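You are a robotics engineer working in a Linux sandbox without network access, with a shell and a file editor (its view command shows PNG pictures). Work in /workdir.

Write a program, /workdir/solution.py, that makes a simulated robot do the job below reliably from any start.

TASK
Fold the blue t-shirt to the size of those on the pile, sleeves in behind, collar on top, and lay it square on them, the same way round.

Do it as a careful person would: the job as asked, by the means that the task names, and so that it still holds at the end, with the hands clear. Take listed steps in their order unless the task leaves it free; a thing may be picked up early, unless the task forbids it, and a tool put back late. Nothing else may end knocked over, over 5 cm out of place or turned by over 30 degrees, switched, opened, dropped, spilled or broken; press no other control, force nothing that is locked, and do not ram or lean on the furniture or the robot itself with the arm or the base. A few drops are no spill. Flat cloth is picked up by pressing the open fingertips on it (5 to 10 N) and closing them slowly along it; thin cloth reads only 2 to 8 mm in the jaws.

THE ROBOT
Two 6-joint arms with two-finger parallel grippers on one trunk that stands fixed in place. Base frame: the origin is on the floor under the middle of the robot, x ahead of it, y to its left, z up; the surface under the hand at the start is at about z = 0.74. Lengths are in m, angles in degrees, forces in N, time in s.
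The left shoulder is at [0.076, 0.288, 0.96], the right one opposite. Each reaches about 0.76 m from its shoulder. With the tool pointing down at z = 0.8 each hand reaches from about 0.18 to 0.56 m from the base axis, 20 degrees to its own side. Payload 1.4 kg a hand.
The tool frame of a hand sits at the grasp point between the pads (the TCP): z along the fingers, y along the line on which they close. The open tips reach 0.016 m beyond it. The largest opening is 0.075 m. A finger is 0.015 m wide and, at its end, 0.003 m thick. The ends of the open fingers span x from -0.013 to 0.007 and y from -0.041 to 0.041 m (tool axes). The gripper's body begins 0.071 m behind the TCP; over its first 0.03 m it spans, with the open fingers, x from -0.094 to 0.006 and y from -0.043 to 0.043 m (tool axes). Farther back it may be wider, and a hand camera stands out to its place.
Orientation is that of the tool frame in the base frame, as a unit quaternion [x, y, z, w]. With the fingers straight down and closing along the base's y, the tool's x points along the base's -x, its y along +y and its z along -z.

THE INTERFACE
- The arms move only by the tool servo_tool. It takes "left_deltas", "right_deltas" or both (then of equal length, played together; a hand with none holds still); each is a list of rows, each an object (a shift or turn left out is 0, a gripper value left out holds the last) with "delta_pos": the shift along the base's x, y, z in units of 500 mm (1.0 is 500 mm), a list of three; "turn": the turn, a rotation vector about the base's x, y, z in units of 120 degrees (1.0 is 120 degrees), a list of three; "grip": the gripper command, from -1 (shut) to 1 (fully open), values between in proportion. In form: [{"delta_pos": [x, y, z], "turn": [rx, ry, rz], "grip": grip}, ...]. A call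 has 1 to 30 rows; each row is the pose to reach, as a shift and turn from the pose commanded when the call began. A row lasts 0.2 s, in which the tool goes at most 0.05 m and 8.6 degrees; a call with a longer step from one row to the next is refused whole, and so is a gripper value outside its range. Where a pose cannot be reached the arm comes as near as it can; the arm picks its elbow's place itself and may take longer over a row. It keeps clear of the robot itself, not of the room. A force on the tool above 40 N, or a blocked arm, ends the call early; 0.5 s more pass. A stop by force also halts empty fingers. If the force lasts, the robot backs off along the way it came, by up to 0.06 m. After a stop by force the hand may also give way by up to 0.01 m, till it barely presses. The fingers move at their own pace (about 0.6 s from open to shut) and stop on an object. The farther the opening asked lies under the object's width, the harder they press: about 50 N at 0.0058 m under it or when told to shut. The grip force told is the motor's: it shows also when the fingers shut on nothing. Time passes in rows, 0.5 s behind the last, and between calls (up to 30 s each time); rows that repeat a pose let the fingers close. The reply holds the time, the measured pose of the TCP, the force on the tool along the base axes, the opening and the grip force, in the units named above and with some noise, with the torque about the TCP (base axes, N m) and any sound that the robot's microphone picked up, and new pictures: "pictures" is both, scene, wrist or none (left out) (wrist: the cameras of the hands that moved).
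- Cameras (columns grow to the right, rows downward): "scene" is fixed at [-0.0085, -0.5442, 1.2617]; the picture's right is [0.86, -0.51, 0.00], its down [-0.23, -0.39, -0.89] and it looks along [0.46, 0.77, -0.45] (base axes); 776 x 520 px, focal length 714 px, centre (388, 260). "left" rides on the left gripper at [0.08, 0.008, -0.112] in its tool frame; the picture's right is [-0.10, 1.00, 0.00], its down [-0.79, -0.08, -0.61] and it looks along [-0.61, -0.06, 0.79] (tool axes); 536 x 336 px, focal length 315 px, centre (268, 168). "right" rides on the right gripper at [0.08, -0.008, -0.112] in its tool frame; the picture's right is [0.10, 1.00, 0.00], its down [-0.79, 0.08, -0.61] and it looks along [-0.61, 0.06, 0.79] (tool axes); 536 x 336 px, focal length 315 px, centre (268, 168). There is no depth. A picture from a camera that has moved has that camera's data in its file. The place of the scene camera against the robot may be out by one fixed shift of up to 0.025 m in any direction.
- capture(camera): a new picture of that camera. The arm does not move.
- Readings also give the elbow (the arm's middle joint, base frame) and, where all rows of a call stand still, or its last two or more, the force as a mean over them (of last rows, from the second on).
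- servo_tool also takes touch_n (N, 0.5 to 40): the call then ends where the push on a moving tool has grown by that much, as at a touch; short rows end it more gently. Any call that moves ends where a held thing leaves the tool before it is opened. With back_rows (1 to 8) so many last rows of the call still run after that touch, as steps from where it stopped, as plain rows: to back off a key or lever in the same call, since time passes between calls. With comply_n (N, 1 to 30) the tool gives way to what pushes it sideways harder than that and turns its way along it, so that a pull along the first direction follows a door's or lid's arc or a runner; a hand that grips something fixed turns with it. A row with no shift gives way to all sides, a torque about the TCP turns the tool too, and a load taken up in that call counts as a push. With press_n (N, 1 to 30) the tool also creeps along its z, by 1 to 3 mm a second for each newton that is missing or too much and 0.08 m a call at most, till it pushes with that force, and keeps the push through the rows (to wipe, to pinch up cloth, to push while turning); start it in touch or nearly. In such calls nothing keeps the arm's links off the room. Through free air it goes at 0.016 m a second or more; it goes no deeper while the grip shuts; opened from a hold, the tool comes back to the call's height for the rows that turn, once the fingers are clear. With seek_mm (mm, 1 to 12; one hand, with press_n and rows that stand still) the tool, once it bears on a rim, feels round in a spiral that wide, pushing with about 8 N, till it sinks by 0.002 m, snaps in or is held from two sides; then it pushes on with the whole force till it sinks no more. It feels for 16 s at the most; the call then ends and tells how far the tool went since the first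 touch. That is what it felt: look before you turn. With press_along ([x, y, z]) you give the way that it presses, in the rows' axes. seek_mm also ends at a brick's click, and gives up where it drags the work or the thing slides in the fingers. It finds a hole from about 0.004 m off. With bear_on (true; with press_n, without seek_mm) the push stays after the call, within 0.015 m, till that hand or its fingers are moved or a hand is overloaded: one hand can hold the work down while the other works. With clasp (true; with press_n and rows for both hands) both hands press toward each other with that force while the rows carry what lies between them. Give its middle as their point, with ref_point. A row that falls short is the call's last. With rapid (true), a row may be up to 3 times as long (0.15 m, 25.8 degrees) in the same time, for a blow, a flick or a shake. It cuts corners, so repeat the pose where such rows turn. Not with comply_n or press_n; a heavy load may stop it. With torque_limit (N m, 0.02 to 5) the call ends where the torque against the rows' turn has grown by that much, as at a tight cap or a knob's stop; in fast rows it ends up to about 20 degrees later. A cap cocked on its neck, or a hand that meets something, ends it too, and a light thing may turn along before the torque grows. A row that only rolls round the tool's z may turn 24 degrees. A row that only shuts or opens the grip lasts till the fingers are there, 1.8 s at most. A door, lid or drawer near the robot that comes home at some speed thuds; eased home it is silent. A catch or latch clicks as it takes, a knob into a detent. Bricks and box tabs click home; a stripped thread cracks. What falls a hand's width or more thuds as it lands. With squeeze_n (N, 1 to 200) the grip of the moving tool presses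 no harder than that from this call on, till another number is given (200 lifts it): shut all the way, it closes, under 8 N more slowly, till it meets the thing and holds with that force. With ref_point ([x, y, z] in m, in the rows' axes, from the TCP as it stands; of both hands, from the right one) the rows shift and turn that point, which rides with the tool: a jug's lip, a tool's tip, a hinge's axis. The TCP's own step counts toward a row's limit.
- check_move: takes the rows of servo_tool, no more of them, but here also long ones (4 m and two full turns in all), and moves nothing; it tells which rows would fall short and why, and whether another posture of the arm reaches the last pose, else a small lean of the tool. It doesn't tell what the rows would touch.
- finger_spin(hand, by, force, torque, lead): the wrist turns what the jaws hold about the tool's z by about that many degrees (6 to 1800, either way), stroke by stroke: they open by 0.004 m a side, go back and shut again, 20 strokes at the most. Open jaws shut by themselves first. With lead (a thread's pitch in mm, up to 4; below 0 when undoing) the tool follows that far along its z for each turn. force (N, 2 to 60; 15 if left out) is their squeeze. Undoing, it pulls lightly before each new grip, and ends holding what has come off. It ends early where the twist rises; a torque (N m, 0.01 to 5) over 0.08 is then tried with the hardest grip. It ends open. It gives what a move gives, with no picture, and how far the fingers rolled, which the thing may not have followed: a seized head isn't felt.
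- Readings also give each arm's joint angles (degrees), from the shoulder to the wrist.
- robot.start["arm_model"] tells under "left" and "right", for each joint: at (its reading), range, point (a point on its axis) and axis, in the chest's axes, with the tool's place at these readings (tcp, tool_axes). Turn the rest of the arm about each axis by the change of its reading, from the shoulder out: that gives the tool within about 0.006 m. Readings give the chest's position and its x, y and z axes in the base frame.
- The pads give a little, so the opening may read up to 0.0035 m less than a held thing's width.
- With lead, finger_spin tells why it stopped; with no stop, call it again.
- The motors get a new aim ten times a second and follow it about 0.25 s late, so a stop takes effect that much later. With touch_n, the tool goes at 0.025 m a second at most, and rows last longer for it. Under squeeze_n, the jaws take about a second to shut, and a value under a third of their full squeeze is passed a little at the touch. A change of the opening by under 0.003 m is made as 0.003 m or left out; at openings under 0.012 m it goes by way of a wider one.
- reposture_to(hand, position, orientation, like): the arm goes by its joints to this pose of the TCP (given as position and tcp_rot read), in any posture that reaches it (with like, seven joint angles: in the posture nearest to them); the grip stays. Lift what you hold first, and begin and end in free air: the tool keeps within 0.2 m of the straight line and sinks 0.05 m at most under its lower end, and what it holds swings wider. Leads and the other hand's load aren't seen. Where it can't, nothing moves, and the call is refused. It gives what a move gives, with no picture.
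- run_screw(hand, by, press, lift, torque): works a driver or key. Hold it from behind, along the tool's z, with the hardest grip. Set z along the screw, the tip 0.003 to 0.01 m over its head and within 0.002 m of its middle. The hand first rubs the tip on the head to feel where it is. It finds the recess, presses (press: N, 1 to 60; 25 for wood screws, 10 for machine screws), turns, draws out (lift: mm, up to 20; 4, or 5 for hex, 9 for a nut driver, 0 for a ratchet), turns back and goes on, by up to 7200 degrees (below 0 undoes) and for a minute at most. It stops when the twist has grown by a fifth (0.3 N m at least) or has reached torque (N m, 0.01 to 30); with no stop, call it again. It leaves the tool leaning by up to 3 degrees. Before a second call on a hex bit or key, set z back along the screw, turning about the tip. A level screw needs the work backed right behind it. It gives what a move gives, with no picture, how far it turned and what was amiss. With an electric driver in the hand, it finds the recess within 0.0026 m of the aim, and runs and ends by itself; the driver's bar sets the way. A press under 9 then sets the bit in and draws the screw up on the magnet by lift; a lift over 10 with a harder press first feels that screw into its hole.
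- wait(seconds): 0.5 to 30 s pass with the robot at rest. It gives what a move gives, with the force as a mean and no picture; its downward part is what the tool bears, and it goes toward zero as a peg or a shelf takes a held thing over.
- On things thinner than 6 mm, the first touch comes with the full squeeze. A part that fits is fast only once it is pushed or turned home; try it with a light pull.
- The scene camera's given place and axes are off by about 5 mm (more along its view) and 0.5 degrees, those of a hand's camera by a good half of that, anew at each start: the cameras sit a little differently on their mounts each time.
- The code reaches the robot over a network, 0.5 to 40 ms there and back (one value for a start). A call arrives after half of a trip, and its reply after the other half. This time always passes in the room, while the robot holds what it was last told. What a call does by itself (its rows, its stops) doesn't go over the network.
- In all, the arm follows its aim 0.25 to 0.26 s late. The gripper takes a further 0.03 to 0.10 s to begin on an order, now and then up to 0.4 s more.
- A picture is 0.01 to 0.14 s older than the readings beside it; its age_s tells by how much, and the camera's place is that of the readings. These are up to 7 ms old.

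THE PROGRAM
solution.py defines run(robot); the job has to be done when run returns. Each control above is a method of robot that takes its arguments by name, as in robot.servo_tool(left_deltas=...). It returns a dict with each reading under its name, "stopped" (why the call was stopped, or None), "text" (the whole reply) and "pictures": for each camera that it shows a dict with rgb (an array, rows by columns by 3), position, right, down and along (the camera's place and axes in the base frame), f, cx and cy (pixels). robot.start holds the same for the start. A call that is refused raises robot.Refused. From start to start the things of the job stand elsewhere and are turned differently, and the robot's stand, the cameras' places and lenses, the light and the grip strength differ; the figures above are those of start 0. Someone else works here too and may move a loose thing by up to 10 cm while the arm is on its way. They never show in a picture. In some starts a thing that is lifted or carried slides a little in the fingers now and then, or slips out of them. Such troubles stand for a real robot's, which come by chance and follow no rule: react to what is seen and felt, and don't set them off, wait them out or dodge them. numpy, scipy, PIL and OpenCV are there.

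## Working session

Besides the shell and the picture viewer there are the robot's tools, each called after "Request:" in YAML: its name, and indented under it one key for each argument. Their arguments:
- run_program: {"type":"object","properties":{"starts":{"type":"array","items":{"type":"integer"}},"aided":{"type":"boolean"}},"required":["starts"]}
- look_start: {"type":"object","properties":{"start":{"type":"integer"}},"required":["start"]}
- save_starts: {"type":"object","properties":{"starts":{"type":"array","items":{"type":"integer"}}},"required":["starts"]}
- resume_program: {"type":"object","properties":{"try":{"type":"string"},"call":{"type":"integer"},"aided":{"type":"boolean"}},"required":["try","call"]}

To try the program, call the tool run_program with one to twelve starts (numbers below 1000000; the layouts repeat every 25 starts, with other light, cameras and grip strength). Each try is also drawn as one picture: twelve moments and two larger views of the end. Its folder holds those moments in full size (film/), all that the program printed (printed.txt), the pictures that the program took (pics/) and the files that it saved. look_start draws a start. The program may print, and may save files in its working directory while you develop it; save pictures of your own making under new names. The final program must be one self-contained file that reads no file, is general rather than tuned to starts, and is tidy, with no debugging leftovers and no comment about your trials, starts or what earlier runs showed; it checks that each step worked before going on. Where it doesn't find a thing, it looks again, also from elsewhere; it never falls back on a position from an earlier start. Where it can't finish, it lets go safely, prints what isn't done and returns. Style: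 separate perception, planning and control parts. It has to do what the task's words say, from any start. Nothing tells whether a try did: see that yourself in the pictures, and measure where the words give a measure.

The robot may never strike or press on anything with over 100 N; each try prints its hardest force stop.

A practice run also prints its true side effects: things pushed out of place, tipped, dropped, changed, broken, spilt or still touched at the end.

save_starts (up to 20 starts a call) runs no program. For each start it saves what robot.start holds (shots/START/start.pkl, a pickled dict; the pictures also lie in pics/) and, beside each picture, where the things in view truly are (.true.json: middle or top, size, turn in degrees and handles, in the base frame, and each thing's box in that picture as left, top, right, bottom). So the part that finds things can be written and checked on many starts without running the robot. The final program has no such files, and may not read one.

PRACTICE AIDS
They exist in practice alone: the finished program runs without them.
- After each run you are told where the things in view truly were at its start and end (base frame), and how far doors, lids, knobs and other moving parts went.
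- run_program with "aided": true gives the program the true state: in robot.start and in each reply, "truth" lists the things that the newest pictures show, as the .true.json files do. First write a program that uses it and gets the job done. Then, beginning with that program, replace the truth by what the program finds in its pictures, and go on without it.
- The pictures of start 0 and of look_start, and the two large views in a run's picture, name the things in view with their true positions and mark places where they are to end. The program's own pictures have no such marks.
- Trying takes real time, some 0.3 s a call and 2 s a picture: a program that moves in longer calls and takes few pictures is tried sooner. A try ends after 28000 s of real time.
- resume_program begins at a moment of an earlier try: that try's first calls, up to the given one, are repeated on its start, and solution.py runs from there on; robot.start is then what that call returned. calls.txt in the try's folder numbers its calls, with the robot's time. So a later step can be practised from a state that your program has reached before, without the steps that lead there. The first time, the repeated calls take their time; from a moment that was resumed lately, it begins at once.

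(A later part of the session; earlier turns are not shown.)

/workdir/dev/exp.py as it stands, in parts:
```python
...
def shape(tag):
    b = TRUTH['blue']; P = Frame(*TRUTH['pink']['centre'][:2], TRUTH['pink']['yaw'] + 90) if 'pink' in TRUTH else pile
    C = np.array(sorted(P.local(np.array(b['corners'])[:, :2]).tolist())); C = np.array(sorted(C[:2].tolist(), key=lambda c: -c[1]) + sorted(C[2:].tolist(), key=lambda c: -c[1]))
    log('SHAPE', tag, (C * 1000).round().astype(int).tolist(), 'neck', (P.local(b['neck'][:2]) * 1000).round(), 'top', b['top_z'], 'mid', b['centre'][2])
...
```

Request:
resume_program:
  try: "034_start220"
  call: 51
  aided: true

```text
start 220: the program ran to its end; ended at 126 s after 13 calls; force stops 0; side effects: tee pile was pushed out of place; picture: runs/042_start220/film.png
truly, at the start (base frame, m): blue t-shirt middle [0.415, -0.062, 0.742], its own corners (two of the hem, then the upper outer ends) [[0.182, 0.102, 0.742], [0.185, -0.231, 0.742], [0.532, -0.313, 0.743], [0.527, 0.192, 0.743]], the middle of its top edge [0.618, -0.06, 0.742], 100% lying open; folded pink t-shirt middle [0.327, -0.485, 0.771], turned -89.0 degrees; folded cream t-shirt middle [0.337, -0.481, 0.75], turned -91.0 degrees; red oak leaf middle [0.282, 0.37, 0.753], turned -90.0 degrees; green salal leaf middle [0.197, 0.37, 0.753], turned -90.0 degrees; leaf rest middle [0.325, 0.37, 0.746], turned -90.0 degrees; yellow beech leaf middle [0.367, 0.37, 0.753], turned -90.0 degrees; press lid middle [0.452, 0.37, 0.758], turned -90.0 degrees
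truly, at the end (base frame, m): blue t-shirt middle [0.339, -0.159, 0.794], its own corners (two of the hem, then the upper outer ends) [[0.425, -0.115, 0.783], [0.426, -0.13, 0.783], [0.337, -0.103, 0.782], [0.362, -0.201, 0.791]], the middle of its top edge [0.451, -0.126, 0.788], 28% lying open; folded pink t-shirt middle [0.347, -0.142, 0.771], turned -73.0 degrees; folded cream t-shirt middle [0.355, -0.137, 0.75], turned -73.0 degrees; press lid middle [0.452, 0.37, 0.758], turned -90.0 degrees; leaf rest middle [0.325, 0.37, 0.746], turned -90.0 degrees; red oak leaf middle [0.282, 0.37, 0.753], turned -90.0 degrees; green salal leaf middle [0.197, 0.37, 0.753], turned -90.0 degrees
```

```bash
cd /workdir && python dev/fx.py 040 041 042; grep -h -E "track" runs/040*/log.txt runs/042*/log.txt| cut -c1-200; python -c "
import cv2,numpy as np,glob
ims=[cv2.imread(sorted(glob.glob(f'/workdir/runs/{r}_*/film/*.png'))[-1]) for r in ('040','041','042')]
a=cv2.imread('/workdir/v/a.png'); h,w=ims[0].shape[:2]
b=np.hstack([cv2.resize(ims[0][int(h*.45):int(h*.95),int(w*.0):int(w*.45)],(300,222))]+[cv2.resize(cv2.imread(f),(300,222)) for f in sorted(glob.glob('/workdir/runs/040*/snap*'))]); cv2.imwrite('/workdir/v/a.png',np.vstack([a,b]))"
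```

```text
    up [[-108, 63], [-110, -91], [93, 69], [103, -86]] neck [101. -15.] top 0.823 mid 0.795
    pat [[-112, 73], [-111, -89], [92, 73], [97, -92]] neck [102. -15.] top 0.824 mid 0.794
040_207 -111,73 -110,-90 94,74 98,-91 neck 101,-14 top 41 over [ -9 2 -16 4] err -3,-3 0 
041_220 -108,57 -107,-102 88,75 97,-102 neck 104,-14 top 40 over [ -6 -0 -19 10] err -2,0 -0 
    up [[-108, 57], [-107, -102], [87, 75], [97, -102]] neck [104. -14.] top 0.822 mid 0.794
    pat [[-105, 69], [-106, -101], [93, 72], [97, -103]] neck [104. -15.] top 0.822 mid 0.793
042_220 -109,68 -106,-103 93,72 98,-103 neck 104,-15 top 40 over [-12 -0 -19 10] err -2,0 -0 
VAR 034_207 at_end();S=arms.aim();arms.grip(HANDS,0.03);track([(0.005,0.04)]);track([(0.016,0.035)],opening=0.009,start=S,settle=2);snap("up",["right"]);track([(0.016,(-0.025,-0.02))],start=S,settle=2
#2 t=120 experiment.track | l [376. -94. 104.] e[-3. -2. -4.] 0.9d Fz -1.7 gap 0.0302 0N | r [ 233. -141. 107.] e[-1. 0. -1.] 0.4d Fz -0.9 gap 0.0296 0N
#3 t=122 experiment.track | l [375. -84. 100.] e[-1. -2. -3.] 0.4d Fz -0.1 gap 0.0084 0N | r [ 230. -132. 104.] e[-1. -1. 1.] 0.6d Fz 0.3 gap 0.0092 0N
#4 t=124 experiment.track | l [379. -85. 54.] e[ 3. -3. 12.] 0.9d Fz 4.6 gap 0.0084 0N | r [ 232. -129. 55.] e[2. 2. 7.] 0.4d Fz 6.2 gap 0.0092 0N
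VAR 034_220 at_end();S=arms.aim();arms.grip(HANDS,0.03);track([(0.005,0.04)]);track([(0.016,0.035)],opening=0.009,start=S,settle=2);snap("up",["right"]);track([(0.016,(-0.025,-0.02))],start=S,settle=2
#2 t=114 experiment.track | l [390. -76. 103.] e[-3. -0. -4.] 0.6d Fz -1.2 gap 0.0303 0N | r [ 246. -121. 107.] e[-1. 1. -1.] 0.5d Fz -1.9 gap 0.0297 0N
#3 t=116 experiment.track | l [388. -66. 100.] e[-2. -0. -3.] 0.4d Fz -0.1 gap 0.0085 0N | r [ 244. -112. 103.] e[-1. -1. 0.] 0.5d Fz 0.1 gap 0.0095 0N
#4 t=118 experiment.track | l [392. -68. 50.] e[ 3. -3. 7.] 0.9d Fz 2.1 gap 0.0085 0N | r [ 247. -109. 55.] e[3. 3. 7.] 0.8d Fz 6.5 gap 0.0095 0N
```

View /workdir/v/a.png

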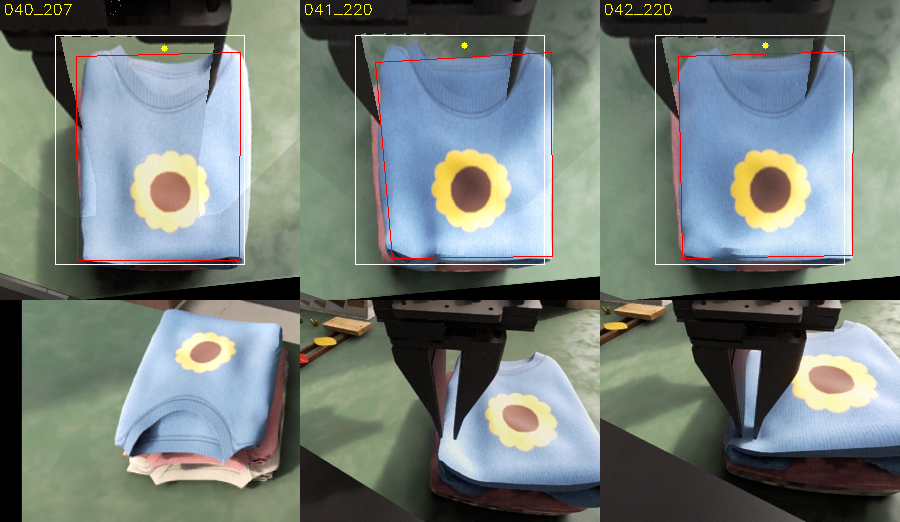

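```bash
cd /workdir; wc -l src/*.py; cat src/a_geometry.py src/b_perception.py
```

```text
  142 src/a_geometry.py
  314 src/b_perception.py
  247 src/c_planning.py
  195 src/d_control.py
  229 src/e_job.py
    1 src/y_vars.py
   69 src/z_hook.py
 1197 total
"""Fold the blue t-shirt and lay it on the pile.

The shirt is folded by hanging it from a fold line and laying it down again, first across
(hem half behind), then lengthwise (sleeves behind). The second lay is made straight onto the
pile. Both hands are needed for it, so the pile is slid to where both reach, and back afterwards.

Parts: geometry, perception, planning, control, job. Lengths are in m, angles in degrees.
"""
import re
from typing import NamedTuple

import cv2
import numpy as np
from scipy.linalg import block_diag
from scipy.ndimage import gaussian_filter1d, map_coordinates, minimum_filter1d
from scipy.spatial.transform import Rotation


class Unfinished(Exception):
    """The job cannot go on; the message says why."""


# ======================================================================================
# Geometry
# ======================================================================================

HANDS = ("left", "right")
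TABLE = 0.74
UP = np.array([0.0, 0.0, 1.0])
TIP = 0.016                                   # from the TCP to the fingertips
WIDE_OPEN = 0.075
SHOULDER = {"left": np.array([0.06, 0.3, 0.96]), "right": np.array([0.06, -0.3, 0.96])}
UPPER_ARM, FOREARM, WRIST_LINK = 0.264, 0.2523, 0.0738
WRIST_TO_TIP = np.array([0.0435, 0.0, 0.1827])    # tool axes
TIP_TO_CAMERA = np.array([0.08, 0.0, -0.128])
ELBOW_BEND = 13.77                            # the forearm's crank at a reading of zero


def heading(angle):
    return np.array([np.cos(np.radians(angle)), np.sin(np.radians(angle))])


def bearing(direction):
    return float(np.degrees(np.arctan2(direction[1], direction[0])))


def turn(vector):
    return Rotation.from_rotvec(vector, degrees=True).as_matrix()


def turn_between(a, b):
    return Rotation.from_matrix(b @ a.T).as_rotvec(degrees=True)


class Frame(NamedTuple):
    """Where a garment lies: u runs towards its collar, v to the left of that."""
    x: float
    y: float
    angle: float

    @property
    def xy(self):
        return np.array([self.x, self.y])

    @property
    def axes(self):
        return np.array([heading(self.angle), heading(self.angle + 90)])

    def world(self, points):
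        return self.xy + np.asarray(points) @ self.axes

    def local(self, points):
        return (np.asarray(points) - self.xy) @ self.axes.T

    def shifted(self, u, v=0.0):
        return Frame(*self.world((u, v)), self.angle)

    def distance(self, other, span=0.15):
        """How far a point within `span` of the origin moves between the two frames."""
        return np.linalg.norm(self.xy - other.xy) + span * np.radians(abs(self.angle - other.angle))


class Pose(NamedTuple):
    """A hand: the point between its fingertips and the tool's axes as columns."""
    tip: np.ndarray
    rot: np.ndarray

    def moved(self, shift, rotation=(0, 0, 0)):
        return Pose(self.tip + shift, turn(rotation) @ self.rot)

    def towards(self, other, distance, angle):
        shift, rotation = other.tip - self.tip, turn_between(self.rot, other.rot)
        return self.moved(shift * distance / max(np.linalg.norm(shift), distance, 1e-9),
                          rotation * angle / max(np.linalg.norm(rotation), angle, 1e-9))


def hand_pose(xy, height, yaw, tilt=(0, 0)):
    """Fingers down, camera looking along `yaw`, tips swung out by the level vector `tilt`."""
    rot = turn([tilt[1], -tilt[0], 0]) @ turn([0, 0, yaw]) @ np.diag([-1.0, 1.0, -1.0])
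    return Pose(np.array([xy[0], xy[1], TABLE + height]), rot)


def read_pose(reading, hand):
    rot = Rotation.from_quat(reading[hand + "_tcp_rot"]).as_matrix()
    return Pose(np.array(reading[hand + "_position"]) + TIP * rot[:, 2], rot)


class Posture:
    """The joints of an arm at a pose: their angles, axes and lever on the fingertips."""

    def __init__(self, hand, pose):
        base, along = SHOULDER[hand], pose.rot[:, 2]
        wrist = pose.tip - pose.rot @ WRIST_TO_TIP
        azimuth = bearing(wrist - base)
        out, self.side = np.append(heading(azimuth), 0), np.append(heading(azimuth + 90), 0)
        pitch = np.arctan2(along @ out, along[2]) % (2 * np.pi)
        link = np.sin(pitch) * out + np.cos(pitch) * UP
        shoulder, knuckle = base + 0.02 * out, wrist - WRIST_LINK * link
        span = knuckle - shoulder
        self.stretch = np.linalg.norm(span)
        self.camera_room = np.linalg.norm(pose.tip + pose.rot @ TIP_TO_CAMERA - shoulder)
        bend = np.arccos(np.clip((self.stretch ** 2 - UPPER_ARM ** 2 - FOREARM ** 2)
                                 / (2 * UPPER_ARM * FOREARM), -1, 1))
        lift = (np.arctan2(span @ out, span[2])
                - np.arctan2(FOREARM * np.sin(bend), UPPER_ARM + FOREARM * np.cos(bend)))
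        elbow = shoulder + UPPER_ARM * (np.sin(lift) * out + np.cos(lift) * UP)
        swing = np.cross(link, self.side)
        self.elbow = np.degrees(bend) + ELBOW_BEND
        self.wrist = np.degrees(pitch - lift) - self.elbow
        self.roll = bearing([-swing @ pose.rot[:, 0], swing @ pose.rot[:, 1]])
        self.axes = np.array([UP, self.side, self.side, self.side, swing, along])
        self.levers = np.cross(self.axes, pose.tip - [base, shoulder, elbow, knuckle, wrist, wrist])

    @property
    def reachable(self):
        return self.stretch < 0.497 and self.camera_room > 0.09 and self.wrist < 83 and self.elbow < 170

    def effect(self, changes):
        """Shift and turn of the fingertips for small changes of the joint angles."""
        return np.radians(changes) @ self.levers, changes @ self.axes


# ======================================================================================
# Perception
# ======================================================================================

def mirrored(half):
    """A whole outline from its left half, which runs from the near edge to the collar."""
    return np.array(half + [(u, -v, *rest) for u, v, *rest in half[::-1] if v], float)


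class Shape:
    """What a garment looks like from above, in its own frame.

    The outline's points are u, v and height; `firm` tells which of them keep their place and
    `slack` how well. `top` is the height of the upper face, `badge` the u of its printed flower.
    """
    BADGE_RADIUS = 0.0383

    def __init__(self, name, colour, outline, top, slack, badge=None, firm=lambda u, v: True):
        self.name, self.colour, self.outline = name, colour, outline[:, :2]
        self.top, self.slack, self.badge = top, slack, badge
        marks = []                                    # u, v, height, direction of the edge
        for a, b in zip(outline, np.roll(outline, -1, 0)):
            count = max(1, int(np.linalg.norm(b - a) / 0.008))
            points = a + np.outer((np.arange(count) + 0.5) / count, b - a)
            marks += [(*point, *heading(bearing(b - a))) for point in points if firm(*point[:2])]
        if badge is not None:
            marks += [(*((badge, 0) + self.BADGE_RADIUS * heading(angle)), top, *heading(angle + 90))
                      for angle in np.linspace(0, 360, 32, endpoint=False)]
        self.marks = np.array(marks)
        self.middle = (outline[:, 0].min() + outline[:, 0].max()) / 2

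    def edge(self, frame, along=0.0):
        """Points on the edges of the colour, which lies to the right of their direction."""
        return np.c_[frame.world(self.marks[:, :2] + along * self.marks[:, 3:]), TABLE + self.marks[:, 2]]

    def template(self, angle, cell):
        """Positive on the garment, negative round it and on its print; centred on its middle."""
        frame = Frame(0, 0, angle).shifted(-self.middle)
        outline = frame.world(self.outline) / cell
        half = int(np.abs(outline).max()) + 9
        inside = np.zeros((2 * half + 1,) * 2, np.uint8)
        cv2.fillPoly(inside, [np.round(outline + half).astype(np.int32)], 1)
        template = np.where(inside, 1.0, -1.5) * cv2.dilate(inside, np.ones((15, 15), np.uint8))
        if self.badge is not None:
            centre = np.round(frame.world((self.badge, 0)) / cell + half).astype(int)
            cv2.circle(template, tuple(centre.tolist()), round(self.BADGE_RADIUS / cell), -3.0, -1)
        return template.astype(np.float32)


SHIRT_OUTLINE = [(u, v, 0.0035) for u, v in [(0, 0.1674), (0.265, 0.168), (0.2487, 0.206), (0.3435, 0.265),
                                             (0.4016, 0.1656), (0.44, 0.07), (0.449, 0.058), (0.435, 0)]]
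HALVED_OUTLINE = [(u, v, 0.007) for u, v in [(0, 0.165), (0.03, 0.195), (0.125, 0.22), (0.2, 0.16),
                                             (0.218, 0.069), (0.227, 0.059), (0.214, 0)]]
PILE_OUTLINE = [(-0.1126, 0.05, 0.03), (-0.1027, 0.086, 0.032), (0.088, 0.0936, 0.0325),
                (0.099, 0.059, 0.034), (0.113, 0.0535, 0.0245), (0.1, 0, 0.022)]
PILE_HEIGHT, PILE_WIDTH, PILE_LENGTH = 0.042, 0.189, 0.229
# The seams round the collar, from its middle: two in front and two at the back of the neck.
COLLAR_SEAMS = [[(0.033, 0.063), (0.013, 0.057), (-0.007, 0.047), (-0.025, 0.028), (-0.031, 0.014), (-0.033, 0)],
                [(-0.004, 0.044), (-0.019, 0.028), (-0.0255, 0.014), (-0.0275, 0)],
                [(0.023, 0.04), (0.02, 0.02), (0.019, 0)], [(0.017, 0.036), (0.014, 0.02), (0.013, 0)]]

FLAT_SHIRT = Shape("the blue t-shirt", "blue", mirrored(SHIRT_OUTLINE), 0.0035, 0.002, badge=0.293)
HALVED_SHIRT = Shape("the half-folded t-shirt", "blue", mirrored(HALVED_OUTLINE), 0.013, 0.005,
                     badge=0.07, firm=lambda u, v: u < 0.01 and abs(v) < 0.13)
PILE = Shape("the pile", "pink", mirrored(PILE_OUTLINE), 0.033, 0.002)
PACKET = Shape("the folded t-shirt", "blue", mirrored([(-0.115, 0.096, 0.06), (0.1, 0.096, 0.06)]), 0.066, 0.01,
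               badge=-0.04)
COLLAR_ON_HALVED, COLLAR_ON_PACKET = 0.181, 0.07       # u of the collar's middle
NECK = (0.033, 0)                                      # from there to the top edge
PACKET_HEIGHT = 0.056                                  # the folded shirt's edge on the pile


class Calibration:
    """How the arms and their cameras differ from the readings, as a Gaussian belief.

    For each hand: six joint offsets, a shift of the whole arm, and the camera's turn and shift
    on its mount. Straight ahead of its shoulder a hand is very nearly where it is read to be.
    """
    SPREAD = np.array([0.6, 0.5, 0.5, 3.5, 2, 4] + [0.03] * 3 + [0.35] * 3 + [0.0025] * 3)
    DRIFT = np.array([0.05] * 6 + [0] * 9)
    AHEAD_SPREAD = 0.003

    def __init__(self):
        blocks = []
        for hand in HANDS:
            ahead = Posture(hand, hand_pose((0.47, SHOULDER[hand][1]), 0.1, 0))
            tip = np.c_[np.radians(ahead.levers).T, np.eye(3), np.zeros((3, 6))] / self.AHEAD_SPREAD
            blocks.append(np.linalg.inv(np.diag(self.SPREAD ** -2) + tip.T @ tip))
        self.covariance = block_diag(*blocks)
        self.mean = np.zeros(len(self.covariance))

    @staticmethod
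    def part(hand):
        return np.arange(15) + 15 * HANDS.index(hand)

    def of(self, hand):
        return self.mean[self.part(hand)]

    def error(self, hand, pose):
        """Shift and turn from where a hand is read to be to where it is."""
        shift, rotation = Posture(hand, pose).effect(self.of(hand)[:6])
        return shift + self.of(hand)[6:9], rotation

    def truly(self, hand, pose):
        return pose.moved(*self.error(hand, pose))

    def reading(self, hand, pose):
        """What a hand reads when it truly is at the pose."""
        guess = pose
        for _ in range(2):
            guess = pose.moved(*np.negative(self.error(hand, guess)))
        return guess

    def learn(self, mean, covariance):
        self.mean, self.covariance = mean, covariance + np.diag(np.tile(self.DRIFT, 2) ** 2)


class View:
    """One picture of a hand's camera."""
    FINGER = np.array([(0.007, 0, 0.016), (-0.013, 0, 0.016), (0.007, 0.0035, 0.016),
                       (0.006, 0, -0.071), (-0.07, 0, -0.071), (0.006, 0.0285, -0.06)])
    PALM = np.array([(0.006, 0.12, -0.062), (0.006, -0.12, -0.062), (-0.09, 0.14, -0.1), (-0.09, -0.14, -0.1)])

    def __init__(self, reading, hand):
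        picture = reading["pictures"][hand]
        self.hand, self.pose = hand, read_pose(reading, hand)
        self.posture = Posture(hand, self.pose)
        self.eye = np.array(picture["position"])
        self.axes = np.array([picture["right"], picture["down"], picture["along"]])
        self.focal, self.centre = picture["f"], np.array([picture["cx"], picture["cy"]])
        rgb = cv2.GaussianBlur(picture["rgb"].astype(np.float32), (0, 0), 0.8)
        gripper = self._gripper(rgb.shape[:2], reading[hand + "_finger_gap"])
        self.clear = 1.0 - cv2.dilate(gripper, np.ones((23, 23), np.uint8))
        self.clear[[0, -1]] = self.clear[:, [0, -1]] = 0
        red, green, blue = np.moveaxis(np.log(rgb + 4), 2, 0)
        self.contrast = {"blue": blue - 0.75 * green, "pink": red - 0.75 * green}
        blueness = blue - 0.5 * (green + red)
        blueness -= np.clip(np.median(blueness[gripper > 0]), -0.1, 0.1)
        tints = {"blue": np.tanh((blueness - 0.16) / 0.1),
                 "pink": np.tanh((red + 0.7 * blue - 1.7 * green - 0.08) / 0.08)}
        burnt = {"blue": rgb[..., 2] > 250, "pink": rgb[..., 0] > 250}
        self.evidence = {c: np.where(burnt[c], np.maximum(tints[c], 0), tints[c]) for c in tints}
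        lines = cv2.morphologyEx(red, cv2.MORPH_BLACKHAT, np.ones((9, 9), np.uint8))
        cloth = cv2.erode((self.evidence["blue"] >= 0).astype(np.uint8), np.ones((5, 5), np.uint8))
        self.evidence["seam"] = np.tanh(lines / 0.15) * cloth

    def _gripper(self, size, gap):
        mask = np.zeros(size, np.uint8)
        finger = self.FINGER + (0, gap / 2, 0)
        for part in (finger, finger * (1, -1, 1), self.PALM):
            pixels = self.project(self.pose.tip + (part - (0, 0, TIP)) @ self.pose.rot.T, np.zeros(15))
            cv2.fillConvexPoly(mask, cv2.convexHull(pixels.astype(np.int32)), 1)
        return mask

    def camera(self, errors, wobble=0.0):
        """The camera's true place and axes, given this arm's part of the calibration."""
        shift, rotation = self.posture.effect(errors[:6])
        swing = turn(rotation + wobble)
        eye = self.pose.tip + shift + errors[6:9] + swing @ (self.eye - self.pose.tip + self.pose.rot @ errors[12:])
        return eye, self.axes @ (swing @ turn(self.pose.rot @ errors[9:12])).T

    def project(self, points, errors, wobble=0.0):
        eye, axes = self.camera(errors, wobble)
        local = (points - eye) @ axes.T
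        return self.centre + self.focal * local[..., :2] / np.maximum(local[..., 2:], 1e-3)

    @staticmethod
    def sample(image, pixels, order=1):
        return map_coordinates(image, [pixels[..., 1] - 0.5, pixels[..., 0] - 0.5], order=order)

    def edges(self, colour, pixels, normals, window):
        """For each pixel: is it in sight, does the colour end within the window, and how far out."""
        steps = np.arange(-window - 4, window + 5)
        probes = pixels[:, None] + steps[None, :, None] * normals[:, None]
        drop = -gaussian_filter1d(self.sample(self.contrast[colour], probes), 1.3, axis=1, order=1)
        clear = minimum_filter1d(self.sample(self.clear, probes, 0), 7, axis=1)
        drop, clear, steps = (drop * clear)[:, 3:-3], clear[:, 3:-3], steps[3:-3]
        best = 1 + drop[:, 1:-1].argmax(1)
        before, peak, after = (drop[np.arange(len(drop)), best + k] for k in (-1, 0, 1))
        offset = steps[best] + 0.5 * (before - after) / np.minimum(before - 2 * peak + after, -1e-6)
        in_sight = clear[:, window + 1] > 0
        found = in_sight & (peak > 0.022) & (np.minimum(before, after) > 0) & (peak >= np.maximum(before, after))
        return in_sight, found, np.where(found, offset, 0.0)


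def evidence_map(views, calibration, colour, places, height):
    """How much the given places look like that colour: 1 surely, -1 surely not, 0 unseen."""
    points = np.dstack([places, np.full(places.shape[:2], TABLE + height)])
    total, seen = np.zeros(places.shape[:2]), np.zeros(places.shape[:2])
    for view in views:
        pixels = view.project(points, calibration.of(view.hand))
        clear = view.sample(view.clear, pixels, 0)
        total += clear * view.sample(view.evidence[colour], pixels)
        seen += clear
    return (total / np.maximum(seen, 1)).astype(np.float32)


def search(shape, views, calibration, near=None, cell=0.005):
    """The rough frame of a shape on the table, preferring places near an earlier frame, or None."""
    places = np.dstack(np.meshgrid(np.arange(0.1, 0.9, cell), np.arange(-0.8, 0.7, cell)))
    evidence = evidence_map(views, calibration, shape.colour, places, shape.top)
    evidence = np.maximum(evidence, 0.25 * evidence)      # the colour counts for more than its absence
    pull, ahead = 0.0, 0.0
    if near is not None:
        pull, ahead = np.linalg.norm(places - near.world((shape.middle, 0)), axis=2) / 0.1, near.angle
    best = (0.05, None)
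    for angle in ahead + np.arange(-45, 46, 3):
        template = shape.template(angle, cell)
        score = cv2.filter2D(evidence, -1, template, borderType=cv2.BORDER_CONSTANT) / np.abs(template).sum()
        score = score - 0.02 * (pull + abs(angle - ahead) / 45)
        cell_index = np.unravel_index(score.argmax(), score.shape)
        if score[cell_index] > best[0]:
            best = (score[cell_index], Frame(*places[cell_index], angle).shifted(-shape.middle))
    return best[1]


class Sighting(NamedTuple):
    frame: Frame
    support: float          # share of the outline in sight that lies on an edge
    spread: float           # how well the frame is pinned down
    mean: np.ndarray        # the calibration that goes with the frame
    covariance: np.ndarray


def fit(shape, frame, views, calibration, adjust):
    """Lay the shape's outline on the edges in the views; with `adjust` the calibration may give."""
    prior = np.r_[frame, calibration.mean, np.zeros(3 * len(views))]
    arms = slice(3, 3 + len(calibration.mean))      # the state: frame, calibration, each view's wobble
    information = block_diag(np.diag(np.array([0.03, 0.03, 8]) ** -2),
                             np.linalg.inv(calibration.covariance) * (1 if adjust else 1e8),
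                             np.eye(3 * len(views)) / 0.25 ** 2)
    state = prior.copy()
    for window in (36, 28, 20, 12, 8, 5, 4, 4):
        rows, offsets, sighted = [], [], 0
        for number, view in enumerate(views):
            own = np.r_[0:3, arms.start + calibration.part(view.hand), arms.stop + 3 * number + np.arange(3)]

            def outline(values, along=0.0):
                return view.project(shape.edge(Frame(*values[:3]), along), values[3:-3], values[-3:])

            pixels = outline(state[own])
            along = outline(state[own], 0.002) - pixels
            normals = along[:, ::-1] * (1, -1) / (np.linalg.norm(along, axis=1, keepdims=True) + 1e-9)
            distance = np.linalg.norm(shape.edge(Frame(*state[:3])) - view.eye, axis=1)
            noise = np.hypot(1.5, shape.slack * view.focal / distance)
            in_sight, found, offset = view.edges(shape.colour, pixels, normals, max(window, int(2 * noise.mean())))
            slopes = np.zeros((len(pixels), len(state)))
            for index, nudge in zip(own, 1e-6 * np.eye(len(own))):
                slopes[:, index] = ((outline(state[own] + nudge) - pixels) * normals).sum(1) / 1e-6
            rows.append((slopes / noise[:, None])[found])
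            offsets.append((offset / noise)[found])
            sighted += in_sight.sum()
        rows, offsets, step = np.vstack(rows), np.concatenate(offsets), np.zeros(len(state))
        for _ in range(6):
            weights = 1 / (1 + ((offsets - rows @ step) / (window / 6)) ** 2)
            hessian = rows.T @ (rows * weights[:, None]) + information
            step = np.linalg.solve(hessian, rows.T @ (offsets * weights) + information @ (prior - state))
        state += step
    support = (np.abs(offsets - rows @ step) < 1).sum() / max(sighted, 40)
    spreads = np.sqrt(np.diag(np.linalg.inv(hessian[:3, :3])))
    spread = np.hypot(*spreads[:2]) + 0.15 * np.radians(spreads[2])
    return Sighting(Frame(*state[:3]), support, spread, state[arms], np.linalg.inv(hessian)[arms, arms])


def locate(shape, views, calibration, near=None, adjust=False):
    """The frame of a shape in the views, or None where they don't show it clearly."""
    starts = [start for start in (search(shape, views, calibration, near), near) if start]
    if not starts:
        return None
    best = max((fit(shape, start, views, calibration, adjust) for start in starts), key=lambda s: s.support)
    inside = best.frame.world(np.linspace(shape.outline, (shape.middle, 0), 12)[1:7])
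    colour = evidence_map(views, calibration, shape.colour, inside, shape.top).mean()
    if best.support < 0.5 or best.spread > 0.008 or colour < -0.1:
        return None
    if adjust:
        calibration.learn(best.mean, best.covariance)
    return best.frame


def find_collar(views, calibration, near, height, reach=0.05, cell=0.001):
    """The frame of the collar's middle within `reach` of a guess, or None where its seams don't show."""
    def fine_lines(image):
        return cv2.GaussianBlur(image, (0, 0), 0.0016 / cell) - cv2.GaussianBlur(image, (0, 0), 0.006 / cell)

    half = np.round(np.array([0.05, 0.075]) / cell).astype(int)
    u, v = (cell * np.arange(-size, size + 1) for size in half + round(reach / cell))
    places = near.world(np.dstack(np.meshgrid(u, v)))
    evidence = fine_lines(evidence_map(views, calibration, "seam", places, height))
    best = (0.3, None)
    for angle in range(-12, 13, 3):
        template = np.zeros(2 * half[::-1] + 1, np.float32)
        for seam in COLLAR_SEAMS:
            points = Frame(0, 0, angle).world(mirrored(seam)) / cell + half
            cv2.polylines(template, [np.round(points).astype(np.int32)], False, 1.0, 2)
        score = cv2.matchTemplate(evidence + 1e-4, fine_lines(template), cv2.TM_CCORR_NORMED)
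        row, column = np.unravel_index(score.argmax(), score.shape)
        if score[row, column] > best[0]:
            best = (score[row, column], Frame(*places[row + half[1], column + half[0]], near.angle + angle))
    return best[1]


def overhang(views, calibration, pile, cell=0.003):
    """How far the blue cloth on the pile reaches beyond its far, near, left and right edge, or None."""
    steps = np.arange(-0.3, 0.3, cell)
    local = np.dstack(np.meshgrid(steps, steps))
    blue = evidence_map(views, calibration, "blue", pile.world(local), PACKET_HEIGHT) > 0.3
    blue = cv2.morphologyEx(blue.astype(np.uint8), cv2.MORPH_OPEN, np.ones((3, 3), np.uint8))
    labels = cv2.connectedComponents(blue)[1]
    on_pile = labels[(np.abs(local) < (PILE_LENGTH / 2, PILE_WIDTH / 2)).all(2) & (blue > 0)]
    cloth = local[np.isin(labels, on_pile)]
    if not len(cloth):
        return None
    (far, left), (near, right) = cloth.max(0), -cloth.min(0)
    return np.array([far, near, left, right]) - np.repeat([PILE_LENGTH, PILE_WIDTH], 2) / 2
```

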